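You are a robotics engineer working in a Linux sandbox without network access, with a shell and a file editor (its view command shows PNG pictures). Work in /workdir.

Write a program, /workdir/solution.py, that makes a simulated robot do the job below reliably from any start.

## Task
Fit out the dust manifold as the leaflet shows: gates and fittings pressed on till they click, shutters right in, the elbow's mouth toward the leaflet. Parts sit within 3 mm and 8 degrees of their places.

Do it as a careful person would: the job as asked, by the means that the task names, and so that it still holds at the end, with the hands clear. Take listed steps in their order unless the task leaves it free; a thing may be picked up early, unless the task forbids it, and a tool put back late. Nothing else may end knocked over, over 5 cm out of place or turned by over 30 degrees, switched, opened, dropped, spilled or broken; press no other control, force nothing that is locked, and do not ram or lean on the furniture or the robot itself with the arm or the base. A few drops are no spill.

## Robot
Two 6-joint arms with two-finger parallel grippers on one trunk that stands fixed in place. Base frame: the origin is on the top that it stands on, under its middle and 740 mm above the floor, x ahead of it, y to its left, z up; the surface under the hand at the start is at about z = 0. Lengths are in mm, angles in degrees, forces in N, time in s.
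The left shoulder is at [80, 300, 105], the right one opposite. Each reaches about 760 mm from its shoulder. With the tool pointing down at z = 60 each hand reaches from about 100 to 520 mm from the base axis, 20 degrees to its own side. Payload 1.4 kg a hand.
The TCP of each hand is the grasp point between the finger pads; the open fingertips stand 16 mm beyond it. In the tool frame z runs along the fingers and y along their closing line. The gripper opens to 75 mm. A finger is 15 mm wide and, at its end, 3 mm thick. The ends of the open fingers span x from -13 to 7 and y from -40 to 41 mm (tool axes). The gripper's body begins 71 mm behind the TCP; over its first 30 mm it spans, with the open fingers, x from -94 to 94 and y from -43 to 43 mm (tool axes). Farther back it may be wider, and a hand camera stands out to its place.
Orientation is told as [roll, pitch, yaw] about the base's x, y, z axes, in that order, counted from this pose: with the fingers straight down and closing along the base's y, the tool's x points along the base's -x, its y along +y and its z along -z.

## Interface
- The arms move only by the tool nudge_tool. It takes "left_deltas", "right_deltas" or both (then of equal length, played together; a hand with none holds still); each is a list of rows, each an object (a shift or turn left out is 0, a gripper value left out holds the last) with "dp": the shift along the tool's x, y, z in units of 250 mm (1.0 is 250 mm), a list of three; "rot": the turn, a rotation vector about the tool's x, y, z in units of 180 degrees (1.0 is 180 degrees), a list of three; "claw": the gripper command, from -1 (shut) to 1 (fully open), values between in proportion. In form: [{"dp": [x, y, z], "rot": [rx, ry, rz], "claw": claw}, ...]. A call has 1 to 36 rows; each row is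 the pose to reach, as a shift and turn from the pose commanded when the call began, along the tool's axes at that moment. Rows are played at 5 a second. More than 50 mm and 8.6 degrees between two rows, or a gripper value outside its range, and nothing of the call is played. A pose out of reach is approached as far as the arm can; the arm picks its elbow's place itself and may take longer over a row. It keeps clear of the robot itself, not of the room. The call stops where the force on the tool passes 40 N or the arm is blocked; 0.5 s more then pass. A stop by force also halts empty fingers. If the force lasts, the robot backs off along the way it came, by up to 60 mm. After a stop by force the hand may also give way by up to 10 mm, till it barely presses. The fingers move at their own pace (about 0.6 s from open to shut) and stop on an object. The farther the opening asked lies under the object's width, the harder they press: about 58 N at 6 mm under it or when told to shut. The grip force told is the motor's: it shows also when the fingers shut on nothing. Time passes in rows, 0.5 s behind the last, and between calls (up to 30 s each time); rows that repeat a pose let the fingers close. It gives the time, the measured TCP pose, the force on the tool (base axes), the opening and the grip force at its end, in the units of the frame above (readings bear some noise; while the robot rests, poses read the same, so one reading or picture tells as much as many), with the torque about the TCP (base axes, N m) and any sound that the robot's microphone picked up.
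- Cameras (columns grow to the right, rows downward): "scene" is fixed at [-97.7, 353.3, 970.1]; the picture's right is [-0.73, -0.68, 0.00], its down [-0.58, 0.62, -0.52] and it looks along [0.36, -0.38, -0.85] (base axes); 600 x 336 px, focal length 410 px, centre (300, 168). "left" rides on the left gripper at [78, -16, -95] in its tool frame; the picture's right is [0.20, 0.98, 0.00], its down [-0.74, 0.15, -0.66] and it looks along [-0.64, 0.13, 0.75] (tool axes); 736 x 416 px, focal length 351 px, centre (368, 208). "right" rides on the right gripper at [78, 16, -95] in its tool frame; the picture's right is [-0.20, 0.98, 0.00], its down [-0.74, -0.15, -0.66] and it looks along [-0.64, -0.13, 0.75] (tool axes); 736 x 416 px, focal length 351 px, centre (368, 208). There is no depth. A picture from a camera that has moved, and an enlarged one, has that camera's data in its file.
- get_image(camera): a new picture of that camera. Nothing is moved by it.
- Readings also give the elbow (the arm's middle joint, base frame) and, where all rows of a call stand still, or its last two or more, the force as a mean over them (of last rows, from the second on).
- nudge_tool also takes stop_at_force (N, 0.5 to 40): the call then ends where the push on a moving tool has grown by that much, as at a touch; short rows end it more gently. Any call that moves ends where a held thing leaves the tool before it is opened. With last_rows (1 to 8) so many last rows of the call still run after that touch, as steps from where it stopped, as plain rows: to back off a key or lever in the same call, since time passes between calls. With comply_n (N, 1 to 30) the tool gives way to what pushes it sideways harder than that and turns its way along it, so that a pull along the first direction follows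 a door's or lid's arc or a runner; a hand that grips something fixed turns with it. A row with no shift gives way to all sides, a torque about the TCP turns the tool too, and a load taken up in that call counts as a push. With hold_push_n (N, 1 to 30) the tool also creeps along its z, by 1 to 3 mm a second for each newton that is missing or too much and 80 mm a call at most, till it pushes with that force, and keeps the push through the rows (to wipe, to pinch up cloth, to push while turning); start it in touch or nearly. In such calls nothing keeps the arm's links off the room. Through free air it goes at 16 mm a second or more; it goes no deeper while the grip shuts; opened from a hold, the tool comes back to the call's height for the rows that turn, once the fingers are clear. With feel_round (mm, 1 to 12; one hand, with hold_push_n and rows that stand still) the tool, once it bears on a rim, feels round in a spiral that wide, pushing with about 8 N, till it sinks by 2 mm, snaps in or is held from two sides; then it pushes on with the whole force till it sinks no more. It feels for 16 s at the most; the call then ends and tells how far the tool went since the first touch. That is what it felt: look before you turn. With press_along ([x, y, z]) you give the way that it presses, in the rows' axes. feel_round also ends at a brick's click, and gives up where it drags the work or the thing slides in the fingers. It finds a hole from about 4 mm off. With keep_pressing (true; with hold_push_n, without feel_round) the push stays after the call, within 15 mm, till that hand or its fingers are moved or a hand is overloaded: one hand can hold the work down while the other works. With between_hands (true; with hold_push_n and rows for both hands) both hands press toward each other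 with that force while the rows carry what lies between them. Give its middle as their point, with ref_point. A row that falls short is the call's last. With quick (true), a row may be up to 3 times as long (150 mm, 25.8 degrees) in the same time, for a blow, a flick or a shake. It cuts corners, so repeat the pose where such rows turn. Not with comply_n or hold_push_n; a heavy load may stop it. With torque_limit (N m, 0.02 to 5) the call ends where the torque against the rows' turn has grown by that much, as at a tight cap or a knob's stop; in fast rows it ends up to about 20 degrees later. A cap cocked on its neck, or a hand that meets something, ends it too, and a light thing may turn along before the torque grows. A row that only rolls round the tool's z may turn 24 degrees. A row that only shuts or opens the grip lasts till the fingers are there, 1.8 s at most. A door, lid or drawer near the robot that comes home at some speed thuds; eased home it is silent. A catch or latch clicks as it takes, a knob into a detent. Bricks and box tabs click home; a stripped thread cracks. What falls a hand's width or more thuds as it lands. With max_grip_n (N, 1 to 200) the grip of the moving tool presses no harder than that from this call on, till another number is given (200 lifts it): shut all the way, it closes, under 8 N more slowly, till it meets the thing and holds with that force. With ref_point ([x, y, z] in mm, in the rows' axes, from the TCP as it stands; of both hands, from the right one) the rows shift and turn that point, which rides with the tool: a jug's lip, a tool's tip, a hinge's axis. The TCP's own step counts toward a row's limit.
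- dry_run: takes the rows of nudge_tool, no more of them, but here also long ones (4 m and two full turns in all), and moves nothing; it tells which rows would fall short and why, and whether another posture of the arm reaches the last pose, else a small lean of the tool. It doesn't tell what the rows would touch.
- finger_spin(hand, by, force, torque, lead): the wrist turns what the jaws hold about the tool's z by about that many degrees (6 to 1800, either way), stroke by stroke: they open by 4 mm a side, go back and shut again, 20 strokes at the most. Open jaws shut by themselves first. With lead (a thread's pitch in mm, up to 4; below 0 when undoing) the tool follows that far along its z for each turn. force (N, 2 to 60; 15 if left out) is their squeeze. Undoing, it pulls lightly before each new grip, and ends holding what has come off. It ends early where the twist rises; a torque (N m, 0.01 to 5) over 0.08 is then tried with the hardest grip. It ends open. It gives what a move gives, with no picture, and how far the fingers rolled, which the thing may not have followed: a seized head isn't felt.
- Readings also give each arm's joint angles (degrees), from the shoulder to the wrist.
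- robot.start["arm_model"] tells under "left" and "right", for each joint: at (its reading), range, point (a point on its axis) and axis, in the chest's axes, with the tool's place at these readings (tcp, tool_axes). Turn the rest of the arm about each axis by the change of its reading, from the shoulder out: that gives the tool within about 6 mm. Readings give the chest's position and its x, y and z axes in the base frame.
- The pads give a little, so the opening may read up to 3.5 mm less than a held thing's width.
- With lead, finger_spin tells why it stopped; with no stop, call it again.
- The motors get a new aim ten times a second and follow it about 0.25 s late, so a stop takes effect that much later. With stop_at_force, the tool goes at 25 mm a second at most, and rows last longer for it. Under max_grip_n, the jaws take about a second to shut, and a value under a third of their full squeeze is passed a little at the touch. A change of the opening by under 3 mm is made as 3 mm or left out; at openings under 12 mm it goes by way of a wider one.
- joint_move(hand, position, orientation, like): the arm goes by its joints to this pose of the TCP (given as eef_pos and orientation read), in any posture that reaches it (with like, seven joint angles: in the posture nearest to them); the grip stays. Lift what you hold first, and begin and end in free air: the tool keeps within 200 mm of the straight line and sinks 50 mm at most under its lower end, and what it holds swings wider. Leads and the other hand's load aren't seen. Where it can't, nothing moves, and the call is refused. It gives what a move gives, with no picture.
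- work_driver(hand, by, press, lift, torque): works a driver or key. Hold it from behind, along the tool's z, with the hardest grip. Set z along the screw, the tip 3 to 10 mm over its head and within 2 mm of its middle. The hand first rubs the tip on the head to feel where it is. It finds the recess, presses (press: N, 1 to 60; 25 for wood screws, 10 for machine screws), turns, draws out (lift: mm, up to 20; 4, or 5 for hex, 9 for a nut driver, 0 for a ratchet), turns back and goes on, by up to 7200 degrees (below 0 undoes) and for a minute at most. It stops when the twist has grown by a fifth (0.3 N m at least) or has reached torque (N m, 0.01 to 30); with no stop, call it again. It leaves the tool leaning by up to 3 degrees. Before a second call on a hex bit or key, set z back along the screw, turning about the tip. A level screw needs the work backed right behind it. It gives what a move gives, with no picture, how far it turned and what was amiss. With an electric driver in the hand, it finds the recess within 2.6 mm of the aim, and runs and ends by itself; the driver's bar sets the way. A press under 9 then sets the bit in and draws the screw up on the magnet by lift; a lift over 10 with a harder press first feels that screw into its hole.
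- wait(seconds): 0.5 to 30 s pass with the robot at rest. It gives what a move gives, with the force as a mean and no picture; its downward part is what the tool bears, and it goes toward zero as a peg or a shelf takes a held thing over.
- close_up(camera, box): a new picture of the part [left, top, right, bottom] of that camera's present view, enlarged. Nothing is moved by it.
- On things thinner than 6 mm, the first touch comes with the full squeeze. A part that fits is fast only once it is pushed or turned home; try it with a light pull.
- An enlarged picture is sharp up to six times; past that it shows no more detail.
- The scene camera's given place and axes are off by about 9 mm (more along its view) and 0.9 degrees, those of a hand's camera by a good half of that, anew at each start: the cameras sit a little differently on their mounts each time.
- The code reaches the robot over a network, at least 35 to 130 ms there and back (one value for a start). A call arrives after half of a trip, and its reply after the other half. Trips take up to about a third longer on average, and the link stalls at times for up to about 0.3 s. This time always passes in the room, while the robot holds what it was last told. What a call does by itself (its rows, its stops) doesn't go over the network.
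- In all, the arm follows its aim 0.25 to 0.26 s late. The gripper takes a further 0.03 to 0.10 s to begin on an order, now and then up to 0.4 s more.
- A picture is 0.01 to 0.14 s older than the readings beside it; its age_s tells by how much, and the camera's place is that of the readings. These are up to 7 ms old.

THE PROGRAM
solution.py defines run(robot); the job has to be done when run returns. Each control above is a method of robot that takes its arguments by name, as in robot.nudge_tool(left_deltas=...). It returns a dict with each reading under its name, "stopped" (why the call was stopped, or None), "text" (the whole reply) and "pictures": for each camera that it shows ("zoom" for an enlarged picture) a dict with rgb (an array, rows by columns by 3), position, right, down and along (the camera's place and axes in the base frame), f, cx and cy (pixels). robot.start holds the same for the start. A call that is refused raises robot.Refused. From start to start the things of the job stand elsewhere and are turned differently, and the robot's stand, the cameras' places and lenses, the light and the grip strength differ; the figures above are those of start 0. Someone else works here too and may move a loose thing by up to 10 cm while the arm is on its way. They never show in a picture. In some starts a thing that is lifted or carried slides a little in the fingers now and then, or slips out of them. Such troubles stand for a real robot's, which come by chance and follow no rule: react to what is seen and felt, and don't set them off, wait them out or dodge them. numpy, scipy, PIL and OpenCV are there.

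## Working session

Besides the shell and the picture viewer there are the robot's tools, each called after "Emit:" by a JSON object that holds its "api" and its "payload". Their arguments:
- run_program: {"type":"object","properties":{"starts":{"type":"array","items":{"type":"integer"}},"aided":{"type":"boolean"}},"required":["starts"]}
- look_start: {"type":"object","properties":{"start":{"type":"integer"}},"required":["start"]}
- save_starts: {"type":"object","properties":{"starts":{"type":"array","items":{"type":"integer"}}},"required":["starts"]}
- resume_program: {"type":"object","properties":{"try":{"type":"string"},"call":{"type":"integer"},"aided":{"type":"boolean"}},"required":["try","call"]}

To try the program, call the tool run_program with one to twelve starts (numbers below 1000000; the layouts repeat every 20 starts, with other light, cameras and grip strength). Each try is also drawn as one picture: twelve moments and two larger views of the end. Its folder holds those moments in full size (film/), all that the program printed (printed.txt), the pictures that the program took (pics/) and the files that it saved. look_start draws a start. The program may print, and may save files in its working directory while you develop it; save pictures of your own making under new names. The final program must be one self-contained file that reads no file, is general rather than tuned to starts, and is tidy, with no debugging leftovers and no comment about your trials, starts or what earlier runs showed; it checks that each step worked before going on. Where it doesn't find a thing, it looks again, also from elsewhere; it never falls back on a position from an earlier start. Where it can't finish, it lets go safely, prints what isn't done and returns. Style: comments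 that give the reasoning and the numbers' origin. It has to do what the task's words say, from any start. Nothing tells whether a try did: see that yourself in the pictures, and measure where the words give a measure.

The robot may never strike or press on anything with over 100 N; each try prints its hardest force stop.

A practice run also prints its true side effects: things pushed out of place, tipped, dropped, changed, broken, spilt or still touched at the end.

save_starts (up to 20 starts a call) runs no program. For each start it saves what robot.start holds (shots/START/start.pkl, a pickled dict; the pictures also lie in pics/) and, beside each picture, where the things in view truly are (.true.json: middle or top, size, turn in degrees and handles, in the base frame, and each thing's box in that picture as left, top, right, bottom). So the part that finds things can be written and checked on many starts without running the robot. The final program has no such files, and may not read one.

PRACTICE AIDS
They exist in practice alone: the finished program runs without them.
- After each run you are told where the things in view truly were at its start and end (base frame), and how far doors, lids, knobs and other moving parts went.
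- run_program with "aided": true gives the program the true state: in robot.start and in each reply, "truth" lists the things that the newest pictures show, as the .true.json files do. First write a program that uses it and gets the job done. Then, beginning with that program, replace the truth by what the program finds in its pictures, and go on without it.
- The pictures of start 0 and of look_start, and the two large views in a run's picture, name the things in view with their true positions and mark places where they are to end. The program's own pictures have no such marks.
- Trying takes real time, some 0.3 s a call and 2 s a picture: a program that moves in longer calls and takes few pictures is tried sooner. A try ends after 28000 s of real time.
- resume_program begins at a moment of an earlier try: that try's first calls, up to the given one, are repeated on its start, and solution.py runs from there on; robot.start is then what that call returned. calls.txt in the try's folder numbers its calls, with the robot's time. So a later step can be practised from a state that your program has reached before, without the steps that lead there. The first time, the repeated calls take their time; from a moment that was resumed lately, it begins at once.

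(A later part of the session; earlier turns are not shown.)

```bash
cd /workdir && cat s/85_work.py s/90_run.py
```

```text
# ---------------------------------------------------------------------------------------------
# Taking parts, putting them down, and fitting them.

PUSHES = (12, 19, 25, 31, 36, 41)               # N; a push fit takes up to 25, and the joints' friction some 10 more
SLIDES = (1.5, 3, 4.5)                          # N; a shutter runs lightly, and a harder push levers its gate off
# Between the pads a part can slide along the tool's x and z and turn about its y; little else.
GRIP_DOUBT = (2.5, 1, 2.5, 1.5, 3, 1.5)
GRIP_SHIFTS = lattice(range(-10, 11), 0, range(-5, 15))
GRIP_TURNS = shift(0, 0, 8) @ ry(np.arange(-42, 43, 2)) @ shift(0, 0, -8)
SEAT_DOUBT, SEAT_SHIFTS = (3, 3, 3, 0.3, 0.3, 1), lattice(*[np.arange(-9, 9.1, 1.2)] * 3)


class Worker(Planner):
    def __init__(self, arms, parts):
        super().__init__(arms, parts)
        self.collar = Mesh(collar_skin())

    def reach(self, arm, tool):
        q = joint_angles(arm.side, tool)
        if arm.margin(q) < 0 or self.gaps(arm, q, hand_balls(arm), self.solids(arm))[0] < -1 or not self.go(arm, q):
            raise Setback(f'the {arm.name} arm finds no way')

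    def refind(self, arm, part, doubt):
        """Fit a loose part anew from close by. The arm may be a centimetre off there, and the part may have been moved."""
        view, mesh, guesses = arm.look(), part.kind.mesh, [part.pose]
        for _, colour, fit in self.sight_parts(arm, view):
            step = between(part.pose, fit.pose, mesh.middle)[:3]
            if colour == part.colour and norm(step) < 25:
                turned = lookalike(part.kind, fit.pose, part.pose, 25, 30) is None
                guesses.append(fit.pose if turned else shift(*step) @ part.pose)
        fits = [best_fit(view, mesh, guess, (doubt, doubt, doubt, 1.5, 1.5, doubt), (doubt / 2,) + FINE) for guess in guesses]
        fits.append(close_fit(view, mesh, part.pose, (3, 3, 3, 1.5, 1.5, 3), (), lattice(*[np.linspace(-2, 2, 21) * doubt] * 3)))
        fit = max(fits, key=lambda f: f.support)
        dbg(f'[{view.n}] refind {part}', between(part.pose, fit.pose, part.kind.mesh.middle), f'{fit.outline:.2f} {fit.score:.2f} {fit.count}', [round(f.support) for f in fits])
        show(view, 'refind', [(part.kind.mesh, fit.pose)])
        if fit.quality < POOR or not is_alike(part.kind, fit.pose, part.pose, 40, 30):
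            part.forget()
            self.notice(arm, view)
            raise Setback(f'the {part} is not where it was')
        part.pose = fit.pose

    def grasp(self, move):
        arm, part = move.arm, move.part
        self.go_home(arm.partner)
        arm.set_opening(opening_for(move.width))
        self.reach(arm, part.pose @ move.grip @ shift(0, 0, -BACK))
        self.refind(arm, part, 8)
        arm.way_out = -BACK * arm.tool[:3, 2]
        # On its way in the hand strays by up to 6 mm more. Where the open fingers lack that room, it is lined up first.
        before, room = part.pose @ move.grip @ shift(0, 0, 8 - BACK), (arm.opening - move.width) / 2
        if abs((inv(before) @ arm.tool)[1, 3]) + 6 > room:
            arm.settle(before, -10 * before[:3, 2], 2, tries=2)
        arm.glide(part.pose @ move.grip @ shift(0, 0, -14), pace=5)
        self.refind(arm, part, 3)
        tool = part.pose @ move.grip
        if arm.settle(tool, -12 * tool[:3, 2], 1.6, tries=3) > 8:
            raise Setback(f'the fingers do not get round the {part}')
        arm.part, arm.grip, arm.way_out = part, inv(arm.tool) @ part.pose, HOVER * UP
        arm.squeeze(GENTLE)
        dbg('  width', arm.opening, move.width, 'grip off', between(arm.grip, inv(move.grip), part.kind.mesh.middle))
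        if not -5 < arm.opening - move.width < 3:
            self.let_go(arm, max(move.width, arm.opening))
            part.forget()
            raise Setback(f'the fingers missed the {part}')
        arm.grip = shift(0, -apply(arm.grip, apply(move.grip, (0, 0, 8)))[1], 0) @ arm.grip

    def lift(self, arm):
        arm.glide(shift(0, 0, HOVER) @ arm.tool, learn=False)
        arm.way_out, arm.part.doubts, arm.part.strayed = None, 0, False
        self.measure_grip(arm)

    def measure_grip(self, arm, view=None, others=()):
        """Find the held part's pose in the hand, for it may have slid. The fit is made in the tool's frame."""
        mesh, tool = arm.part.kind.mesh, arm.tool
        if arm.opening < EMPTY:
            raise Setback(f'the {arm.part} has slipped out of the fingers')
        view = copy.copy(view or arm.look(apply(tool @ arm.grip, mesh.middle), 60))
        view.pose = arm.mount
        fit = close_fit(view, mesh, arm.grip, GRIP_DOUBT, [(m, inv(tool) @ pose) for m, pose in others], GRIP_SHIFTS, GRIP_TURNS)
        dbg(f'[{view.n}] in hand', between(arm.grip, fit.pose, mesh.middle), f'{fit.outline:.2f} {fit.score:.2f} {fit.count} {fit.support:.0f}', arm.opening)
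        show(view, 'hand', [(mesh, tool @ fit.pose)] + list(others))
        if fit.quality < POOR:
            raise Setback(f'the {arm.part} cannot be made out in the hand')
        arm.grip = fit.pose

    def let_go(self, arm, width):
        arm.relax()
        arm.set_opening(opening_for(width))
        arm.part, arm.way_out = None, -BACK * arm.tool[:3, 2]
        self.withdraw(arm)

    def withdraw(self, arm):
        """Take the way out; where that leaves the arm's reach or meets something, go part of it and rise."""
        hand, solids = gripper_balls(arm.side, arm.opening), self.solids(arm, self.parts)
        least = min(self.gaps(arm, arm.q, hand, solids)[0], 3) - 1
        for share, rise in ((1, 0), (0.7, 0), (0.7, 20), (0.4, 0), (0.4, 30), (0, 40), (0, 20)):
            steps = np.outer((0.25, 0.5, 0.75, 1), share * arm.way_out + rise * UP)
            qs = joint_angles(arm.side, shift(*steps.T) @ arm.tool)
            if arm.margin(qs).min() > -1 and self.gaps(arm, qs, hand, solids).min() > least:
                arm.follow(list(qs), pace=15, learn=False)
                break
        arm.way_out = None

    def put_down(self, arm, release, target):
        """Lower the held part by feel till the table takes it, for the table's height is known only to a centimetre."""
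        part = arm.part
        self.reach(arm, shift(0, 0, HOVER) @ release @ inv(arm.grip))
        tool, arm.way_out = release @ inv(arm.grip), HOVER * UP
        arm.glide(shift(0, 0, 14) @ tool, pace=5)
        for height in (4, -3, -9, -15, -21):
            arm.glide(shift(0, 0, height) @ tool, pace=3, learn=False)
            if arm.tool[2, 3] - tool[2, 3] > height + 4.5:
                break
        dbg('  put down', height, between(tool, arm.tool), 'lag', arm.lag, arm.force)
        part.pose = shift(*(arm.tool - tool)[:3, 3]) @ target
        self.let_go(arm, arm.opening)
        self.refind(arm, part, 8)

    def set_aside(self, move):
        arm, part, release = move.arm, move.part, move.release
        self.reach(arm, shift(0, 0, HOVER) @ release @ inv(arm.grip))
        self.measure_grip(arm)
        planned, hand = release @ move.grip, gripper_balls(arm.side, opening_for(move.width))
        if lowest(release @ inv(arm.grip), hand) < min(lowest(planned, hand), 3) - 3:
            # It has turned in the fingers, and the hand would meet the table first. Any part bears 10 degrees more tipping.
            release = shift(0, 0, -lowest(planned @ arm.grip, part.kind.balls)) @ planned @ arm.grip
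        if not is_alike(part.kind, release, move.release, 30, 10) or self.strain(arm, release @ inv(arm.grip)) > self.strain(arm, planned) + 3:
            raise Setback(f'the {part} has slid too far in the fingers')
        turned_over = part.pose[2, :3] @ move.target[2, :3] < 0.9
        self.put_down(arm, release, move.target)
        if turned_over:
            part.doubt_facing()

    def rake(self, part):
        """Drag a part into the open, for it lies too tight or too askew to be taken."""
        part.doubts = 0
        arm, tools = self.stroke_for(part)
        dbg('== rake', part, arm.name, euler(part.pose), euler(tools[1]), euler(tools[-1]))
        self.go_home(arm.partner)
        arm.set_opening(FORK)
        self.reach(arm, tools[0])
        arm.way_out = 50 * UP
        for tool in tools[[1, -1]]:
            arm.glide(tool, pace=4, learn=False)
            dbg('  raked', between(tool, arm.tool), arm.force)
        arm.relax()
        self.withdraw(arm)
        part.pose = shift(*(0.6 * (tools[-1] - tools[1])[:3, 3])) @ part.pose
        part.forget()

    def sight_joint(self, move, seat, spot):
        """Measure the held part and its seat in one picture of a spot in the seat's frame. Gives the seat's pose."""
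        arm, part, gate = move.arm, move.part, self.gate_at(move.port)
        mesh, host = (self.collar, port(move.port)) if part is gate else (gate.kind.mesh, gate.seat)
        inside = inv(self.manifold @ host) @ move.target
        view, host = arm.look(apply(seat, spot), 60), seat @ inv(inside)
        self.measure_grip(arm, view, [(mesh, host)])
        fit = close_fit(view, mesh, host, SEAT_DOUBT, [(part.kind.mesh, arm.tool @ arm.grip)], SEAT_SHIFTS)
        dbg(f'[{view.n}] host', between(host, fit.pose), f'{fit.outline:.2f} {fit.score:.2f} {fit.count}')
        show(view, 'joint', [(mesh, fit.pose), (part.kind.mesh, arm.tool @ arm.grip)])
        if fit.quality < POOR or norm(between(fit.pose @ inside, move.target)[:3]) > 16:
            raise Setback(f'the seat of the {part} cannot be made out')
        dbg('   part from seat', euler(inv(fit.pose @ inside) @ arm.tool @ arm.grip))
        return fit.pose @ inside

    def lead_in(self, move, out, depth, tip, enough, beyond, force):
        """Start the held part into its seat, by enough mm at least. Gives the seat's pose.

        In the part's frame, it comes from the side out, and its tip has to go in by depth. It is
        sent beyond mm past the mouth; if it sticks there, it is swayed under that light force.
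        """
        arm, seat, spot = move.arm, move.target, np.add(tip, (depth + 8) * out)

        def tool(short):
            return seat @ shift(*(short * out)) @ inv(arm.grip)

        def off():
            return between(np.eye(4), inv(seat) @ arm.tool @ arm.grip, tip)

        def entered():
            dbg('  entered', off(), 'F', arm.force, 'lag', arm.lag)
            return off()[:3] @ out < depth - enough and norm(np.cross(off()[:3], out)) < 4.5

        self.reach(arm, tool(depth + 20))
        seat = self.sight_joint(move, seat, spot)
        # Pads that are over 7 mm beside the line of the push cock the part.
        beside = norm(np.cross(between(move.grip, inv(arm.grip), (0, 0, 8))[:3], out))
        if beside > 7 or self.room_for(arm, tool(0), move.width, (depth + 15) * seat[:3, :3] @ out, self.at_port(move.port)) < 0:
            raise Setback(f'the {move.part} has slid too far in the fingers')
        arm.glide(tool(depth + 10), pace=3)
        arm.squeeze(FIRM)
        for _ in range(7):
            back = 12 * seat[:3, :3] @ out
            arm.settle(tool(depth + 4.5), back, 0.9, apply(arm.grip, tip))
            seat = self.sight_joint(move, seat, spot)
            if norm(np.cross(off()[:3], out)) < 1.6 and norm(off()[3:]) < 3.5:
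                arm.way_out = (depth + 12) * unit(back)
                arm.run_up(tool(depth), back, beyond)
                if not entered():
                    arm.press(tool(depth - 6), -force * unit(back), sway=1.5)
                if entered():
                    return seat
        raise Setback(f'the {move.part} does not go into its seat')

    def press_on(self, move):
        arm, part = move.arm, move.part
        depth = GATE_BODY[0] if part.kind.name == 'gate' else GATE_TOP - GATE_BODY[1]
        seat = self.lead_in(move, UP, depth, (0, 0, 0), enough=5, beyond=14, force=5)
        for force in PUSHES:
            arm.press(seat @ inv(arm.grip), -force * UP)
            dbg('  pressed', force, euler(inv(seat) @ arm.tool @ arm.grip), 'F', arm.force, 'lag', arm.lag, arm.sounds)
            if 'snap' in arm.sounds:
                return
            if force > PUSHES[0] and (inv(seat) @ arm.tool @ arm.grip)[2, 3] > 8:
                break
        arm.relax()
        if 'snap' not in arm.sounds:
            raise Setback(f'the {part} did not click')

    def press_again(self, arm):
        """Press on a part that has sprung loose in its seat. It may be the one under it that has, so all pushes are made."""
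        arm.squeeze(FIRM)
        tool = arm.tool
        for force in PUSHES[:-1]:
            arm.press(shift(0, 0, -4) @ tool, -force * UP)
            dbg('  pressed again', force, between(tool, arm.tool), 'F', arm.force, arm.sounds)

    def slide(self, arm, tool, way):
        """Push a shutter along its way till the tool is at this pose. Tells by how many mm it stays short.

        The command never runs far ahead, so that the push stays light; where the tip catches, it is swayed free.
        """
        stalls = 0
        for _ in range(14):
            stage = max(0, between(arm.tool, tool)[:3] @ way - (5 if stalls else 16))
            arm.press(shift(*(-stage * way)) @ tool, SLIDES[max(stalls - 1, 0)] * way, sway=1.2 * bool(stalls))
            short = between(arm.tool, tool)[:3] @ way
            dbg('  pushed', round(stage), stalls, between(tool, arm.tool), 'F', arm.force, 'lag', arm.lag, arm.sounds)
            stalls = stalls + 1 if short - stage > 4 else 0
            if short < 4 or stalls > len(SLIDES):
                break
        return short

    def slide_in(self, move):
        """Once it is half in, a shutter stays when it is let go, and can be pushed the rest of its way."""
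        seat = self.lead_in(move, np.array([-1.0, 0, 0]), SHUTTER_WAY, (76, 0, 2), enough=8, beyond=9, force=2.5)
        if self.slide(move.arm, seat @ inv(move.arm.grip), seat[:3, 0]) > 35:
            raise Setback('a shutter jams')

    def carry_out(self, move):
        arm, part = move.arm, move.part
        dbg(f'== {move.part} {move.arm.name} lean {move.part.kind.lean[move.choice % len(move.part.kind.grip)]} width {move.width} to', move.port, euler(move.target), 'from', euler(part.pose))
        self.grasp(move)
        arm.sounds = ''
        if move.port and is_alike(part.kind, part.pose, move.target, 14, 10):
            self.press_again(arm)
        else:
            self.lift(arm)
            if move.port is None:
                return self.set_aside(move)
            self.slide_in(move) if part.kind.name == 'shutter' else self.press_on(move)
        part.move, part.seat = move, self.seat_for(part, move.port)
        self.let_go(arm, move.width)

    def heed_pop(self, arm):
        """A pop tells that something has come off at the port next to the hand. The topmost part there counts as loose again."""
        if arm.heard_pop_at is not None:
            colour = min(PORTS, key=lambda colour: norm((self.manifold @ port(colour))[:3, 3] - arm.heard_pop_at))
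            arm.heard_pop_at = None
            for part in [part for part in self.at_port(colour) if part.kind.name != 'shutter'][-1:]:
                print(f'The {part} has come off.')
                part.pose, part.seat = self.pose_of(part), None

    def review(self, shutter):
        """Look down on a shutter in its gate. Tells by how many mm it is short of right in."""
        gate, seat = self.gate_at(shutter.port), self.pose_of(shutter)
        handle, there = apply(seat, (12, 0, 12)), self.at_port(shutter.port)
        eye = handle + (-90, 0, 190)
        arm = self.visit(handle, [gate, shutter], lambda eyes: 1 - norm(eyes - eye) / 400, (170, 330), 85, 45)
        if arm is None:
            raise Setback('no way is found to look at the shutters')
        view = arm.look(handle + (10, 0, 0), 62)
        others = [(part.kind.mesh, self.pose_of(part)) for part in there if part is not gate]
        host = close_fit(view, gate.kind.mesh, self.pose_of(gate), SEAT_DOUBT, others, SEAT_SHIFTS)
        seat, others = host.pose @ SHUTTER_IN, [(gate.kind.mesh, host.pose)]
        fit = close_fit(view, shutter.kind.mesh, seat, (3, 0.5, 0.3, 0.3, 0.3, 0.7), others, np.outer(np.arange(-45, 1), seat[:3, 0]))
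        dbg(f'[{view.n}] review', shutter.port, between(self.pose_of(gate), host.pose), f'{host.quality:.2f}', euler(inv(seat) @ fit.pose), f'{fit.quality:.2f}')
        show(view, 'review', [(gate.kind.mesh, host.pose), (shutter.kind.mesh, fit.pose)])
        if min(host.quality, fit.quality) < POOR:
            raise Setback(f'the shutter in the {gate} cannot be made out')
        return -(inv(seat) @ fit.pose)[0, 3]

    def push_home(self, shutter, short):
        """Push a shutter in with the shut fingers, held as for gripping it but behind its handle."""
        arm, seat = shutter.move.arm, self.pose_of(shutter)
        behind, touching = (seat @ shift(-back, 0, 0) @ shutter.move.grip for back in (short + 28, 14))
        self.go_home(arm.partner)
        arm.set_opening(SHUT)
        self.reach(arm, shift(0, 0, 25) @ behind)
        arm.way_out = -25 * seat[:3, 0] + 15 * UP
        arm.glide(behind, pace=5)
        self.slide(arm, touching, seat[:3, 0])
        arm.press(touching, SLIDES[1] * seat[:3, 0])
        arm.relax()
        self.withdraw(arm)

    def recover(self, arm):
        """Get an arm free, empty and under exact command, wherever a setback left it."""
        if arm.aim is not None and arm.way_out is not None:
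            arm.relax()
            self.withdraw(arm)
        for attempt in range(6):
            if arm.aim is None:
                # Toward home lies away from the joints' stops, the trunk and the other arm.
                homeward = unit(jacobian(arm.side, arm.q, arm.tool[:3, 3])[:3] @ (home(arm) - arm.q))
                astray = 20 * UP + (15 + 5 * attempt) * homeward + self.random.normal(0, 3 * attempt, 3)
                arm.shove(astray if arm.way_out is None else arm.way_out)
                arm.way_out = None
            if not arm.adrift or arm.anchor(arm.q) or arm.aim is not None:
                break
        else:
            raise Setback(f'the {arm.name} arm is stuck')
        part = arm.part
        if part is None:
            return
        arm.squeeze(GENTLE)
        if arm.opening < EMPTY:
            part.pose, arm.part = arm.tool @ arm.grip, None
            part.forget()
        else:
            place = self.parking_place(arm)
            self.put_down(arm, place, place)


# ---------------------------------------------------------------------------------------------
# The job.

MOST_STEPS, MOST_SETBACKS = 120, 30     # it takes some 35 steps; the rest is room for setbacks
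MOST_DOUBTS = 4                         # a fall, or a part that someone has moved, accounts for up to three
RIGHT_IN = 1.5                          # mm that a shutter may seem short: half of what the task allows


def advance(worker, todo):
    """Take one step toward fitting these parts: find what is missing, then look for a gate's slot or make the cheapest move."""
    missing = [part for part in worker.loose() if part.pose is None]
    if missing:
        worker.search(missing)
        for part in missing:
            if part.pose is None:
                part.upset = part.strayed = True
    known = [part for part in todo if part.pose is not None]
    if not known:
        raise Setback(f'the {todo[0]} is not found')
    for part in known:
        if part.doubts >= MOST_DOUBTS:
            return worker.rake(part)
        if not part.facing_known:
            return worker.inspect(part)
    move = min(filter(None, map(worker.plan, known)), key=lambda move: move.cost, default=None)
    if move is None:
        # Either its pose is wrong, which one more look will show, or it has to be dragged. So this doubt counts twice.
        for part in known:
            part.forget()
            part.doubts += 1
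        raise Setback('no way is found to take the ' + ' or the '.join(map(str, known)))
    try:
        worker.carry_out(move)
    except Setback:
        move.part.failed.append(move.choice)
        raise


def work(worker, stages, unchecked):
    """Do the stages in their order. unchecked lists the shutters to look at before the last stage, and again after it."""
    setbacks = 0
    for _ in range(MOST_STEPS):
        try:
            for arm in worker.arms:
                worker.recover(arm)
                worker.heed_pop(arm)
            checkpoint(worker, 'step')
            gates, shutters, fittings = ([part for part in stage if not part.fitted] for stage in stages)
            if worker.leaflet is ANY_LEAFLET:
                worker.calibrate()
            elif gates or shutters or (fittings and len(unchecked) <= len(PORTS)):
                advance(worker, gates or shutters or fittings)
            elif unchecked:
                shutter = next(part for part in stages[1] if part.port == unchecked[0])
                short = worker.review(shutter)
                if short > RIGHT_IN:
                    worker.push_home(shutter, short)
                else:
                    unchecked.pop(0)
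            else:
                return
        except Setback as setback:
            print(f'Setback: {setback}.')
            dbg(f'[{worker.arms[0].robot.n}] SETBACK', setback)
            setbacks += 1
            if setbacks > MOST_SETBACKS:
                raise Hopeless('there were too many setbacks')


def stand_down(worker):
    """Put down whatever is held, and take both hands clear of the work."""
    for arm in worker.arms:
        for _ in range(3):
            try:
                worker.recover(arm)
                worker.go_home(arm)
                break
            except Setback as setback:
                print(f'Setback: {setback}.')


def run(robot):
    arms, stages = [Arm(robot, name) for name in ('left', 'right')], make_stages(make_kinds())
    worker, unchecked = Worker(arms, sum(stages, [])), list(PORTS * 2)
    try:
        for arm in arms:
            arm.wake(home(arm))
        work(worker, stages, unchecked)
    except (Hopeless, Setback) as trouble:
        print(f'Giving up: {trouble}.')
    stand_down(worker)
    loose = [str(part) for part in worker.parts if not part.fitted]
    undone = [f'{loose.count(name)} {name} not fitted' for name in dict.fromkeys(loose)]
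    undone += [f'the shutter at the {colour} port was not seen to be right in' for colour in PORTS if colour in unchecked]
    print('Not done: ' + '; '.join(undone) + '.' if undone else 'The manifold is fitted out.')
```

```bash
cd /workdir && cat s/80_plan.py; cat d/rake.py d/full.py res.py; cat tmp/t115.py
```

```text
# ---------------------------------------------------------------------------------------------
# Planning the grips. Few parts lie so that one arm can take them straight to their place: most are
# first put down nearer, turned or stood up, and gripped anew, by either arm.

BACK, HOVER = 55.0, 32.0        # mm from which the fingers come at a part, and a part comes at its place
FORK = 18.0                     # an opening at which the fingertips straddle the back of a round part
SHUTTER_IN = shift(-49.5, 0, SLOT - 2)          # a shutter's seat in its gate, as the leaflet's top view has it
SHUTTER_WAY = 56.5                              # from its tip at the slot's mouth to its seat


class Move:
    """One grip: the arm takes the part with it to the target, which is a port's seat or a pose on the table."""

    def __init__(self, part, arm, choice, target, release, port_colour, cost):
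        self.part, self.arm, self.choice, self.target, self.port, self.cost = part, arm, choice, target, port_colour, cost
        self.grip, self.width = part.kind.grip[choice % len(part.kind.grip)], part.kind.width[choice % len(part.kind.grip)]
        self.release = release          # the part's pose when the fingers open


class Planner(Scout):
    def gate_at(self, colour):
        return next(part for part in self.parts if part.kind.name == 'gate' and part.colour == colour)

    def seat_for(self, part, colour):
        """Where a part belongs at this port, in the manifold's frame."""
        gate = port(colour) @ shift(0, 0, RING - GATE_BODY[0])
        if part.kind.name == 'gate':
            return gate
        return self.gate_at(colour).seat @ SHUTTER_IN if part.kind.name == 'shutter' else gate @ shift(0, 0, GATE_BODY[1])

    def goals(self, part):
        taken = [other.port for other in self.parts if other.kind is part.kind]
        turns = range(-90, 91, 15) if part.kind.is_round else [0]
        return [(colour, self.manifold @ self.seat_for(part, colour) @ rz(a)) for colour in part.ports if colour not in taken
                for a in turns]

    def free_places(self, part, count=450):
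        """Places on the open table in front of the manifold, drawn at random and turned at random."""
        x, y, yaw = self.random.uniform((-330, -400, -180), (-115, 480, 180), (6 * count, 3)).T
        places = self.manifold @ shift(x, y, 0) @ rz(yaw)
        room = clearance(self.fixed_ground() + self.part_solids([part]), np.c_[places[:, :3, 3] + (0, 0, 15), np.full(len(x), 45)])
        return places[(room > 22) & (places[:, 0, 3] > 150)][:count]

    def strain(self, arm, tools):
        """A cost for each tool pose: small in an easy posture, growing near the joints' stops, infinite beyond."""
        q = joint_angles(arm.side, tools)
        margin = arm.margin(q)
        twisted = np.maximum(np.abs(q[..., 4]) - 35, 0) / 30 + np.maximum(np.abs(q[..., 5]) - 85, 0) / 40
        stretched = np.maximum(52 - q[..., 2], 0) / 14
        return np.where(margin > 3, 2.5 / np.maximum(margin - 1, 2) + twisted ** 2 + stretched ** 2, np.inf)

    def grip_costs(self, poses, grips, allowed, leaving):
        """For each pose, arm and grip, the cost of the worst posture at the grip and at the ends of its straight ways."""
        costs = np.full((len(poses), 2, len(grips)), np.inf)
        for k, (arm, allowed) in enumerate(zip(self.arms, np.broadcast_to(allowed, (2, len(grips))))):
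            tools = poses[:, None] @ grips[allowed]
            cost = self.strain(arm, tools)
            i, j = np.nonzero(np.isfinite(cost))
            for end in (tools[i, j] @ shift(0, 0, -BACK), shift(*leaving) @ tools[i, j]):
                cost[i, j] = np.maximum(cost[i, j], self.strain(arm, end))
            costs[:, k, allowed] = cost + 1
        return costs.reshape(len(poses), 2 * len(grips))

    def room_for(self, arm, tool, width, leaving, without):
        """The least clearance while the open hand comes at a grip, and while it takes the part away."""
        tools = np.r_[tool @ shift(0, 0, -np.array([0, 12, 30, BACK])), shift(*np.outer(leaving, (0.5, 1))) @ tool]
        qs, hand, other = joint_angles(arm.side, tools), gripper_balls(arm.side, opening_for(width)), arm.partner
        # The robot keeps clear of itself by its readings, and gives the other arm's shoulder 10 mm more.
        as_read = carried(tool_pose(arm.side, qs - arm.offset), hand)
        allowed = clearance(arm_solids(other.side, home(other) - other.offset)[0][-1:], as_read).min() - 10
        return min(allowed, self.gaps(arm, qs, hand, self.solids(arm, without, parked=True), floor=-60).min())

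    def parking_place(self, arm):
        """A free place where the arm can put its load down again as it lay, however it has slid in the fingers."""
        part, grip = arm.part, inv(arm.grip)
        places = self.free_places(part) @ part.kind.rests[part.kind.rest_of(part.pose)]
        costs = self.grip_costs(places, grip[None], True, HOVER * UP)[:, self.arms.index(arm)]
        costs += norm(places[:, :3, 3] - arm.tool[:3, 3]) / 300
        for i in np.argsort(costs)[:30]:
            if np.isfinite(costs[i]) and self.room_for(arm, places[i] @ grip, arm.opening, HOVER * UP, [part]) > 8:
                return places[i]
        raise Setback(f'no place is found to put the {part} down')

    def stroke_for(self, part, count=8000):
        """An arm, and its tool's poses, for setting the fingertips on a part and dragging it toward the open table."""
        points, others = apply(part.pose, part.kind.balls[:, :3]), self.fixed_ground() + self.part_solids([part])
        middle, spots = apply(part.pose, part.kind.mesh.middle), points.copy()
        spots[:, 2] = np.where(norm(points[:, None, :2] - points[:, :2]) < 12, points[:, 2], 0).max(1)
        spots = spots[self.random.integers(len(spots), size=count)]
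        angle, length, yaw, lean = self.random.uniform((-180, 45, -180, -50), (180, 100, 180, 45), (count, 4)).T[..., None]
        way = rz(angle)[..., :3, 0]
        steps = way * (length * (0, 0, 0.5, 0.75, 1))[..., None]
        # The tips come down a little beyond a spot, to hook it. The arm is so soft that 14 mm too low press with 5 N.
        tips = spots[:, None] - 18 * way + steps + np.outer((35, -14, -14, -14, -14), UP)
        tips[..., 2] = np.maximum(tips[..., 2], -4)
        tools = shift(*np.moveaxis(tips, -1, 0)) @ rz(yaw) @ ry(lean) @ DOWN @ shift(-2, 0, -16)
        room = clearance(others, np.dstack([middle[:2] + steps[:, 2:, :2], np.full((count, 3, 2), 25)]))
        # It goes best when hooked right behind its middle. It may swing out, so room beside its way counts up to 50 mm.
        costs = norm(spots - (middle[0], middle[1], points[:, 2].max())) / 10 + np.maximum(dot(spots - middle, way[:, 0]), 0) / 4
        astray = norm(middle + steps - apply(self.manifold, (-200, 0, 0)))
        costs += astray[:, -1] / 20 - np.minimum(room, 50).mean(1) / 4
        useful = (room.min(1) > -5) & (astray[:, -1] < np.maximum(astray[:, 0], 150)) & (steps[:, -1, 0] > min(0, 150 - middle[0]))
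        costs = np.where(useful, costs, np.inf) + [self.strain(arm, tools).max(1) for arm in self.arms]
        for k, i in zip(*np.unravel_index(np.argsort(costs, axis=None)[:np.isfinite(costs).sum()], costs.shape)):
            arm = self.arms[k]
            hand = gripper_balls(arm.side, FORK)
            # The hand alone is quick to check, and rules out most.
            if clearance(others, carried(tools[i, 1], hand)).min() > 3:
                if self.gaps(arm, joint_angles(arm.side, tools[i]), hand, self.solids(arm, [part], parked=True), -12).min() > 3:
                    return arm, tools[i]
        raise Setback(f'no way is found to drag the {part} into the open')

    def plan(self, part):
        """The first move of the cheapest series of up to five grips that takes a part to its place, or None."""
        kind, goals, rest = part.kind, self.goals(part), part.kind.rest_of(part.pose)
        count, up = len(kind.grip), HOVER * UP
        out = -(SHUTTER_WAY + 15) * self.manifold[:3, 0] if kind.name == 'shutter' else up
        # The nodes are where it lies, places to put it down as it lies or more nearly upright, and its seats.
        righter = [i for i, R in enumerate(kind.rests) if R[2, 2] > kind.rests[rest][2, 2] + 0.1]
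        groups = [(part.pose[None], kind.grip, kind.can_take[rest], up),
                  (self.free_places(part) @ kind.rests[rest], kind.grip, kind.can_take[rest], up)]
        groups += [(self.free_places(part, 60 if i else 450) @ kind.rests[i], kind.tipped[i] @ kind.grip, kind.can_put[i], up) for i in righter]
        groups += [(np.array([pose for _, pose in goals]), kind.grip, kind.fits, out)]
        poses, costs = np.concatenate([g[0] for g in groups]), np.concatenate([self.grip_costs(*g) for g in groups])
        group = np.repeat(np.arange(len(groups)), [len(g[0]) for g in groups])
        is_seat = group == len(groups) - 1
        # A grip that leaves the part tipped is not there once it has settled, and none takes it from a seat.
        gone = np.array([np.abs(g[1] - kind.grip).max((1, 2)) > 1e-6 for g in groups])[group] | is_seat[:, None]
        # Fingertips on the table may catch, and a gate that slips from its collar is spun and skips far off.
        no_taking = np.tile(np.where(gone, np.inf, 3 * kind.scraping + 2.5 * (kind.width == GATE_COLLAR)), 2)
        # With a lean of 24 degrees the camera sees the joint best; with more, a hard press swings the part in the pads.
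        swinging = np.maximum(kind.lean - 26, 0) / 9 * (kind.name != 'shutter')
        costs[is_seat] += np.tile(((kind.lean - 24) / 20) ** 2 + swinging ** 2, 2)
        # A part that topples near the robot may roll to its feet, where it is hard to get at.
        costs[1:] += np.maximum(230 - poses[1:, 0, 3, None], 0) / 80
        for failed in part.failed:
            costs[0, failed] += 3
        checked = set()
        for _ in range(600):
            # onward[n][node, grip]: the cost from putting the part there with that grip, with n more grips to come.
            taking, onward = costs + no_taking, [np.where(is_seat[:, None], costs, np.inf)]
            for _ in range(4):
                further = (taking + onward[-1].min(0)).min(1, keepdims=True)
                further[0] = np.inf
                onward.append(costs + further)
            totals = [(taking[0] + each.min(0)).min() for each in onward]
            if not np.isfinite(min(totals)):
                return None
            node, series = 0, []
            for each in onward[int(np.argmin(totals))::-1]:
                grip = int(np.argmin(taking[node] + each.min(0)))
                series += [(node, grip), (int(np.argmin(each[:, grip])), grip)]
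                node = series[-1][0]
            colour = goals[node - len(poses)][0]
            # Clearance is slow to reckon, so it is added only to the grips that come up as the best.
            fresh = [step for step in series if step not in checked]
            if not fresh:
                node, grip = series[1]
                release = poses[node] @ groups[group[node]][1][grip % count] @ inv(kind.grip[grip % count])
                return Move(part, self.arms[grip // count], grip, poses[node], release, colour if is_seat[node] else None, min(totals))
            for node, grip in fresh:
                checked.add((node, grip))
                _, grips, _, leaving = groups[group[node]]
                without = [part] + self.at_port(colour) * int(is_seat[node])
                room = self.room_for(self.arms[grip // count], poses[node] @ grips[grip % count], kind.width[grip % count], leaving, without)
                costs[node, grip] += np.inf if room < 2.5 else max(0, (5 if is_seat[node] else 12) - room) / 5
                if room < 2.5:
                    break
        return None


def make_stages(kinds):
    """The leaflet's steps, in their order: the gates, the shutters, and the fittings on the gates."""
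    fittings = ('elbow', 'black'), ('reducer', 'grey'), ('cuff', 'orange'), ('cap', 'white')
    return [[Part(kinds['gate'], colour, [colour]) for colour in PORTS],
            [Part(kinds['shutter'], 'steel', PORTS) for _ in PORTS],
            [Part(kinds[name], colour, [where]) for (name, colour), where in zip(fittings, PORTS)]]


def run(robot):
    global _robot
    _robot = robot = Rec(robot); W, stages = resumed(robot, BLOB); named(W)
    def near(p): 
        c = apply(p.pose, p.kind.mesh.middle)
        t = min(robot.truth, key=lambda t: norm(np.subtract(t['centre'], c))); return t['name'][:14], t['centre'], t.get('tilt')
    for i in (2, 4, 5, 6, 7, 8, 9, 11):
        p = W.parts[i]
        try:
            for a in W.arms: W.recover(a)
            before = apply(p.pose, p.kind.mesh.middle); W.rake(p); W.search([p])
            print(p, before.round(), p.last_place.round(), p.pose is not None and (apply(p.pose, p.kind.mesh.middle).round(), p.kind.rest_of(p.pose), near(p)))
        except Setback as e: print(p, e)
_run = run
def run(robot):
    global _robot, MOST_STEPS
    _robot = robot = Rec(robot); t0 = _time.time()
    if 'BLOB' in globals():
        W, stages = resumed(robot, BLOB); named(W); MOST_STEPS = MOVES
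        work(W, stages, list(PORTS * 2)); stand_down(W)
        print('done', [str(p) for p in W.parts if not p.fitted])
    else:
        _run(robot)
    print(robot.n, robot.t, round(_time.time() - t0), round(_time.process_time()))
_winit = Worker.__init__
def _winit2(self, *a): _winit(self, *a); named(self)
Worker.__init__ = _winit2
_cal = Worker.calibrate
def _cal2(self): _cal(self); _robot.note('search')
Worker.calibrate = _cal2
# usage: res.py RUN [checkpoint call or -1] [moves] : writes d/blob.py, builds, prints the call to resume at
import sys;exec(open('/workdir/dl.py').read())
import base64,zlib
C=[e[2] for e in load(sys.argv[1],False) if e[1]=='note:checkpoint'];n=int(sys.argv[2]) if len(sys.argv)>2 else -1
c=[c for c in C if n<0 or c['state']['n']<=n][-1]
open('/workdir/d/blob.py','w').write(f"BLOB={base64.b64encode(zlib.compress(pickle.dumps(c['state'])))!r}\nMOVES={sys.argv[3] if len(sys.argv)>3 else 99}\n")
os.system('/workdir/build.sh dev blob '+(sys.argv[4] if len(sys.argv)>4 else 'go'));print('resume',sys.argv[1],'at',c['state']['n'],c['label'])
exec(open('/workdir/dl.py').read())
run=sys.argv[1];S=restore_at([s for s in states(run) if s["n"]<=int(sys.argv[2])][-1],make_kinds())
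S=S[0] if isinstance(S,tuple) else S
print([(str(p),p.pose is None) for p in S.loose()])
for p in S.loose(): p.upset=p.strayed=True;p.pose=None
ns=[e[0] for e in load(run,False) if e[1]=='note:look' and int(sys.argv[2])<e[0]][:int(sys.argv[3])]
for v in views(run,set(ns)):
    a=pose_arms(S,v);t0=time.time();F=S.sight_parts(a,v)
    if F: print(v.n,[(c,k.name,round(f.merit,2),apply(inv(S.manifold)@f.pose,k.mesh.middle).round().tolist()) for k,c,f in F],round(time.time()-t0,1))
```

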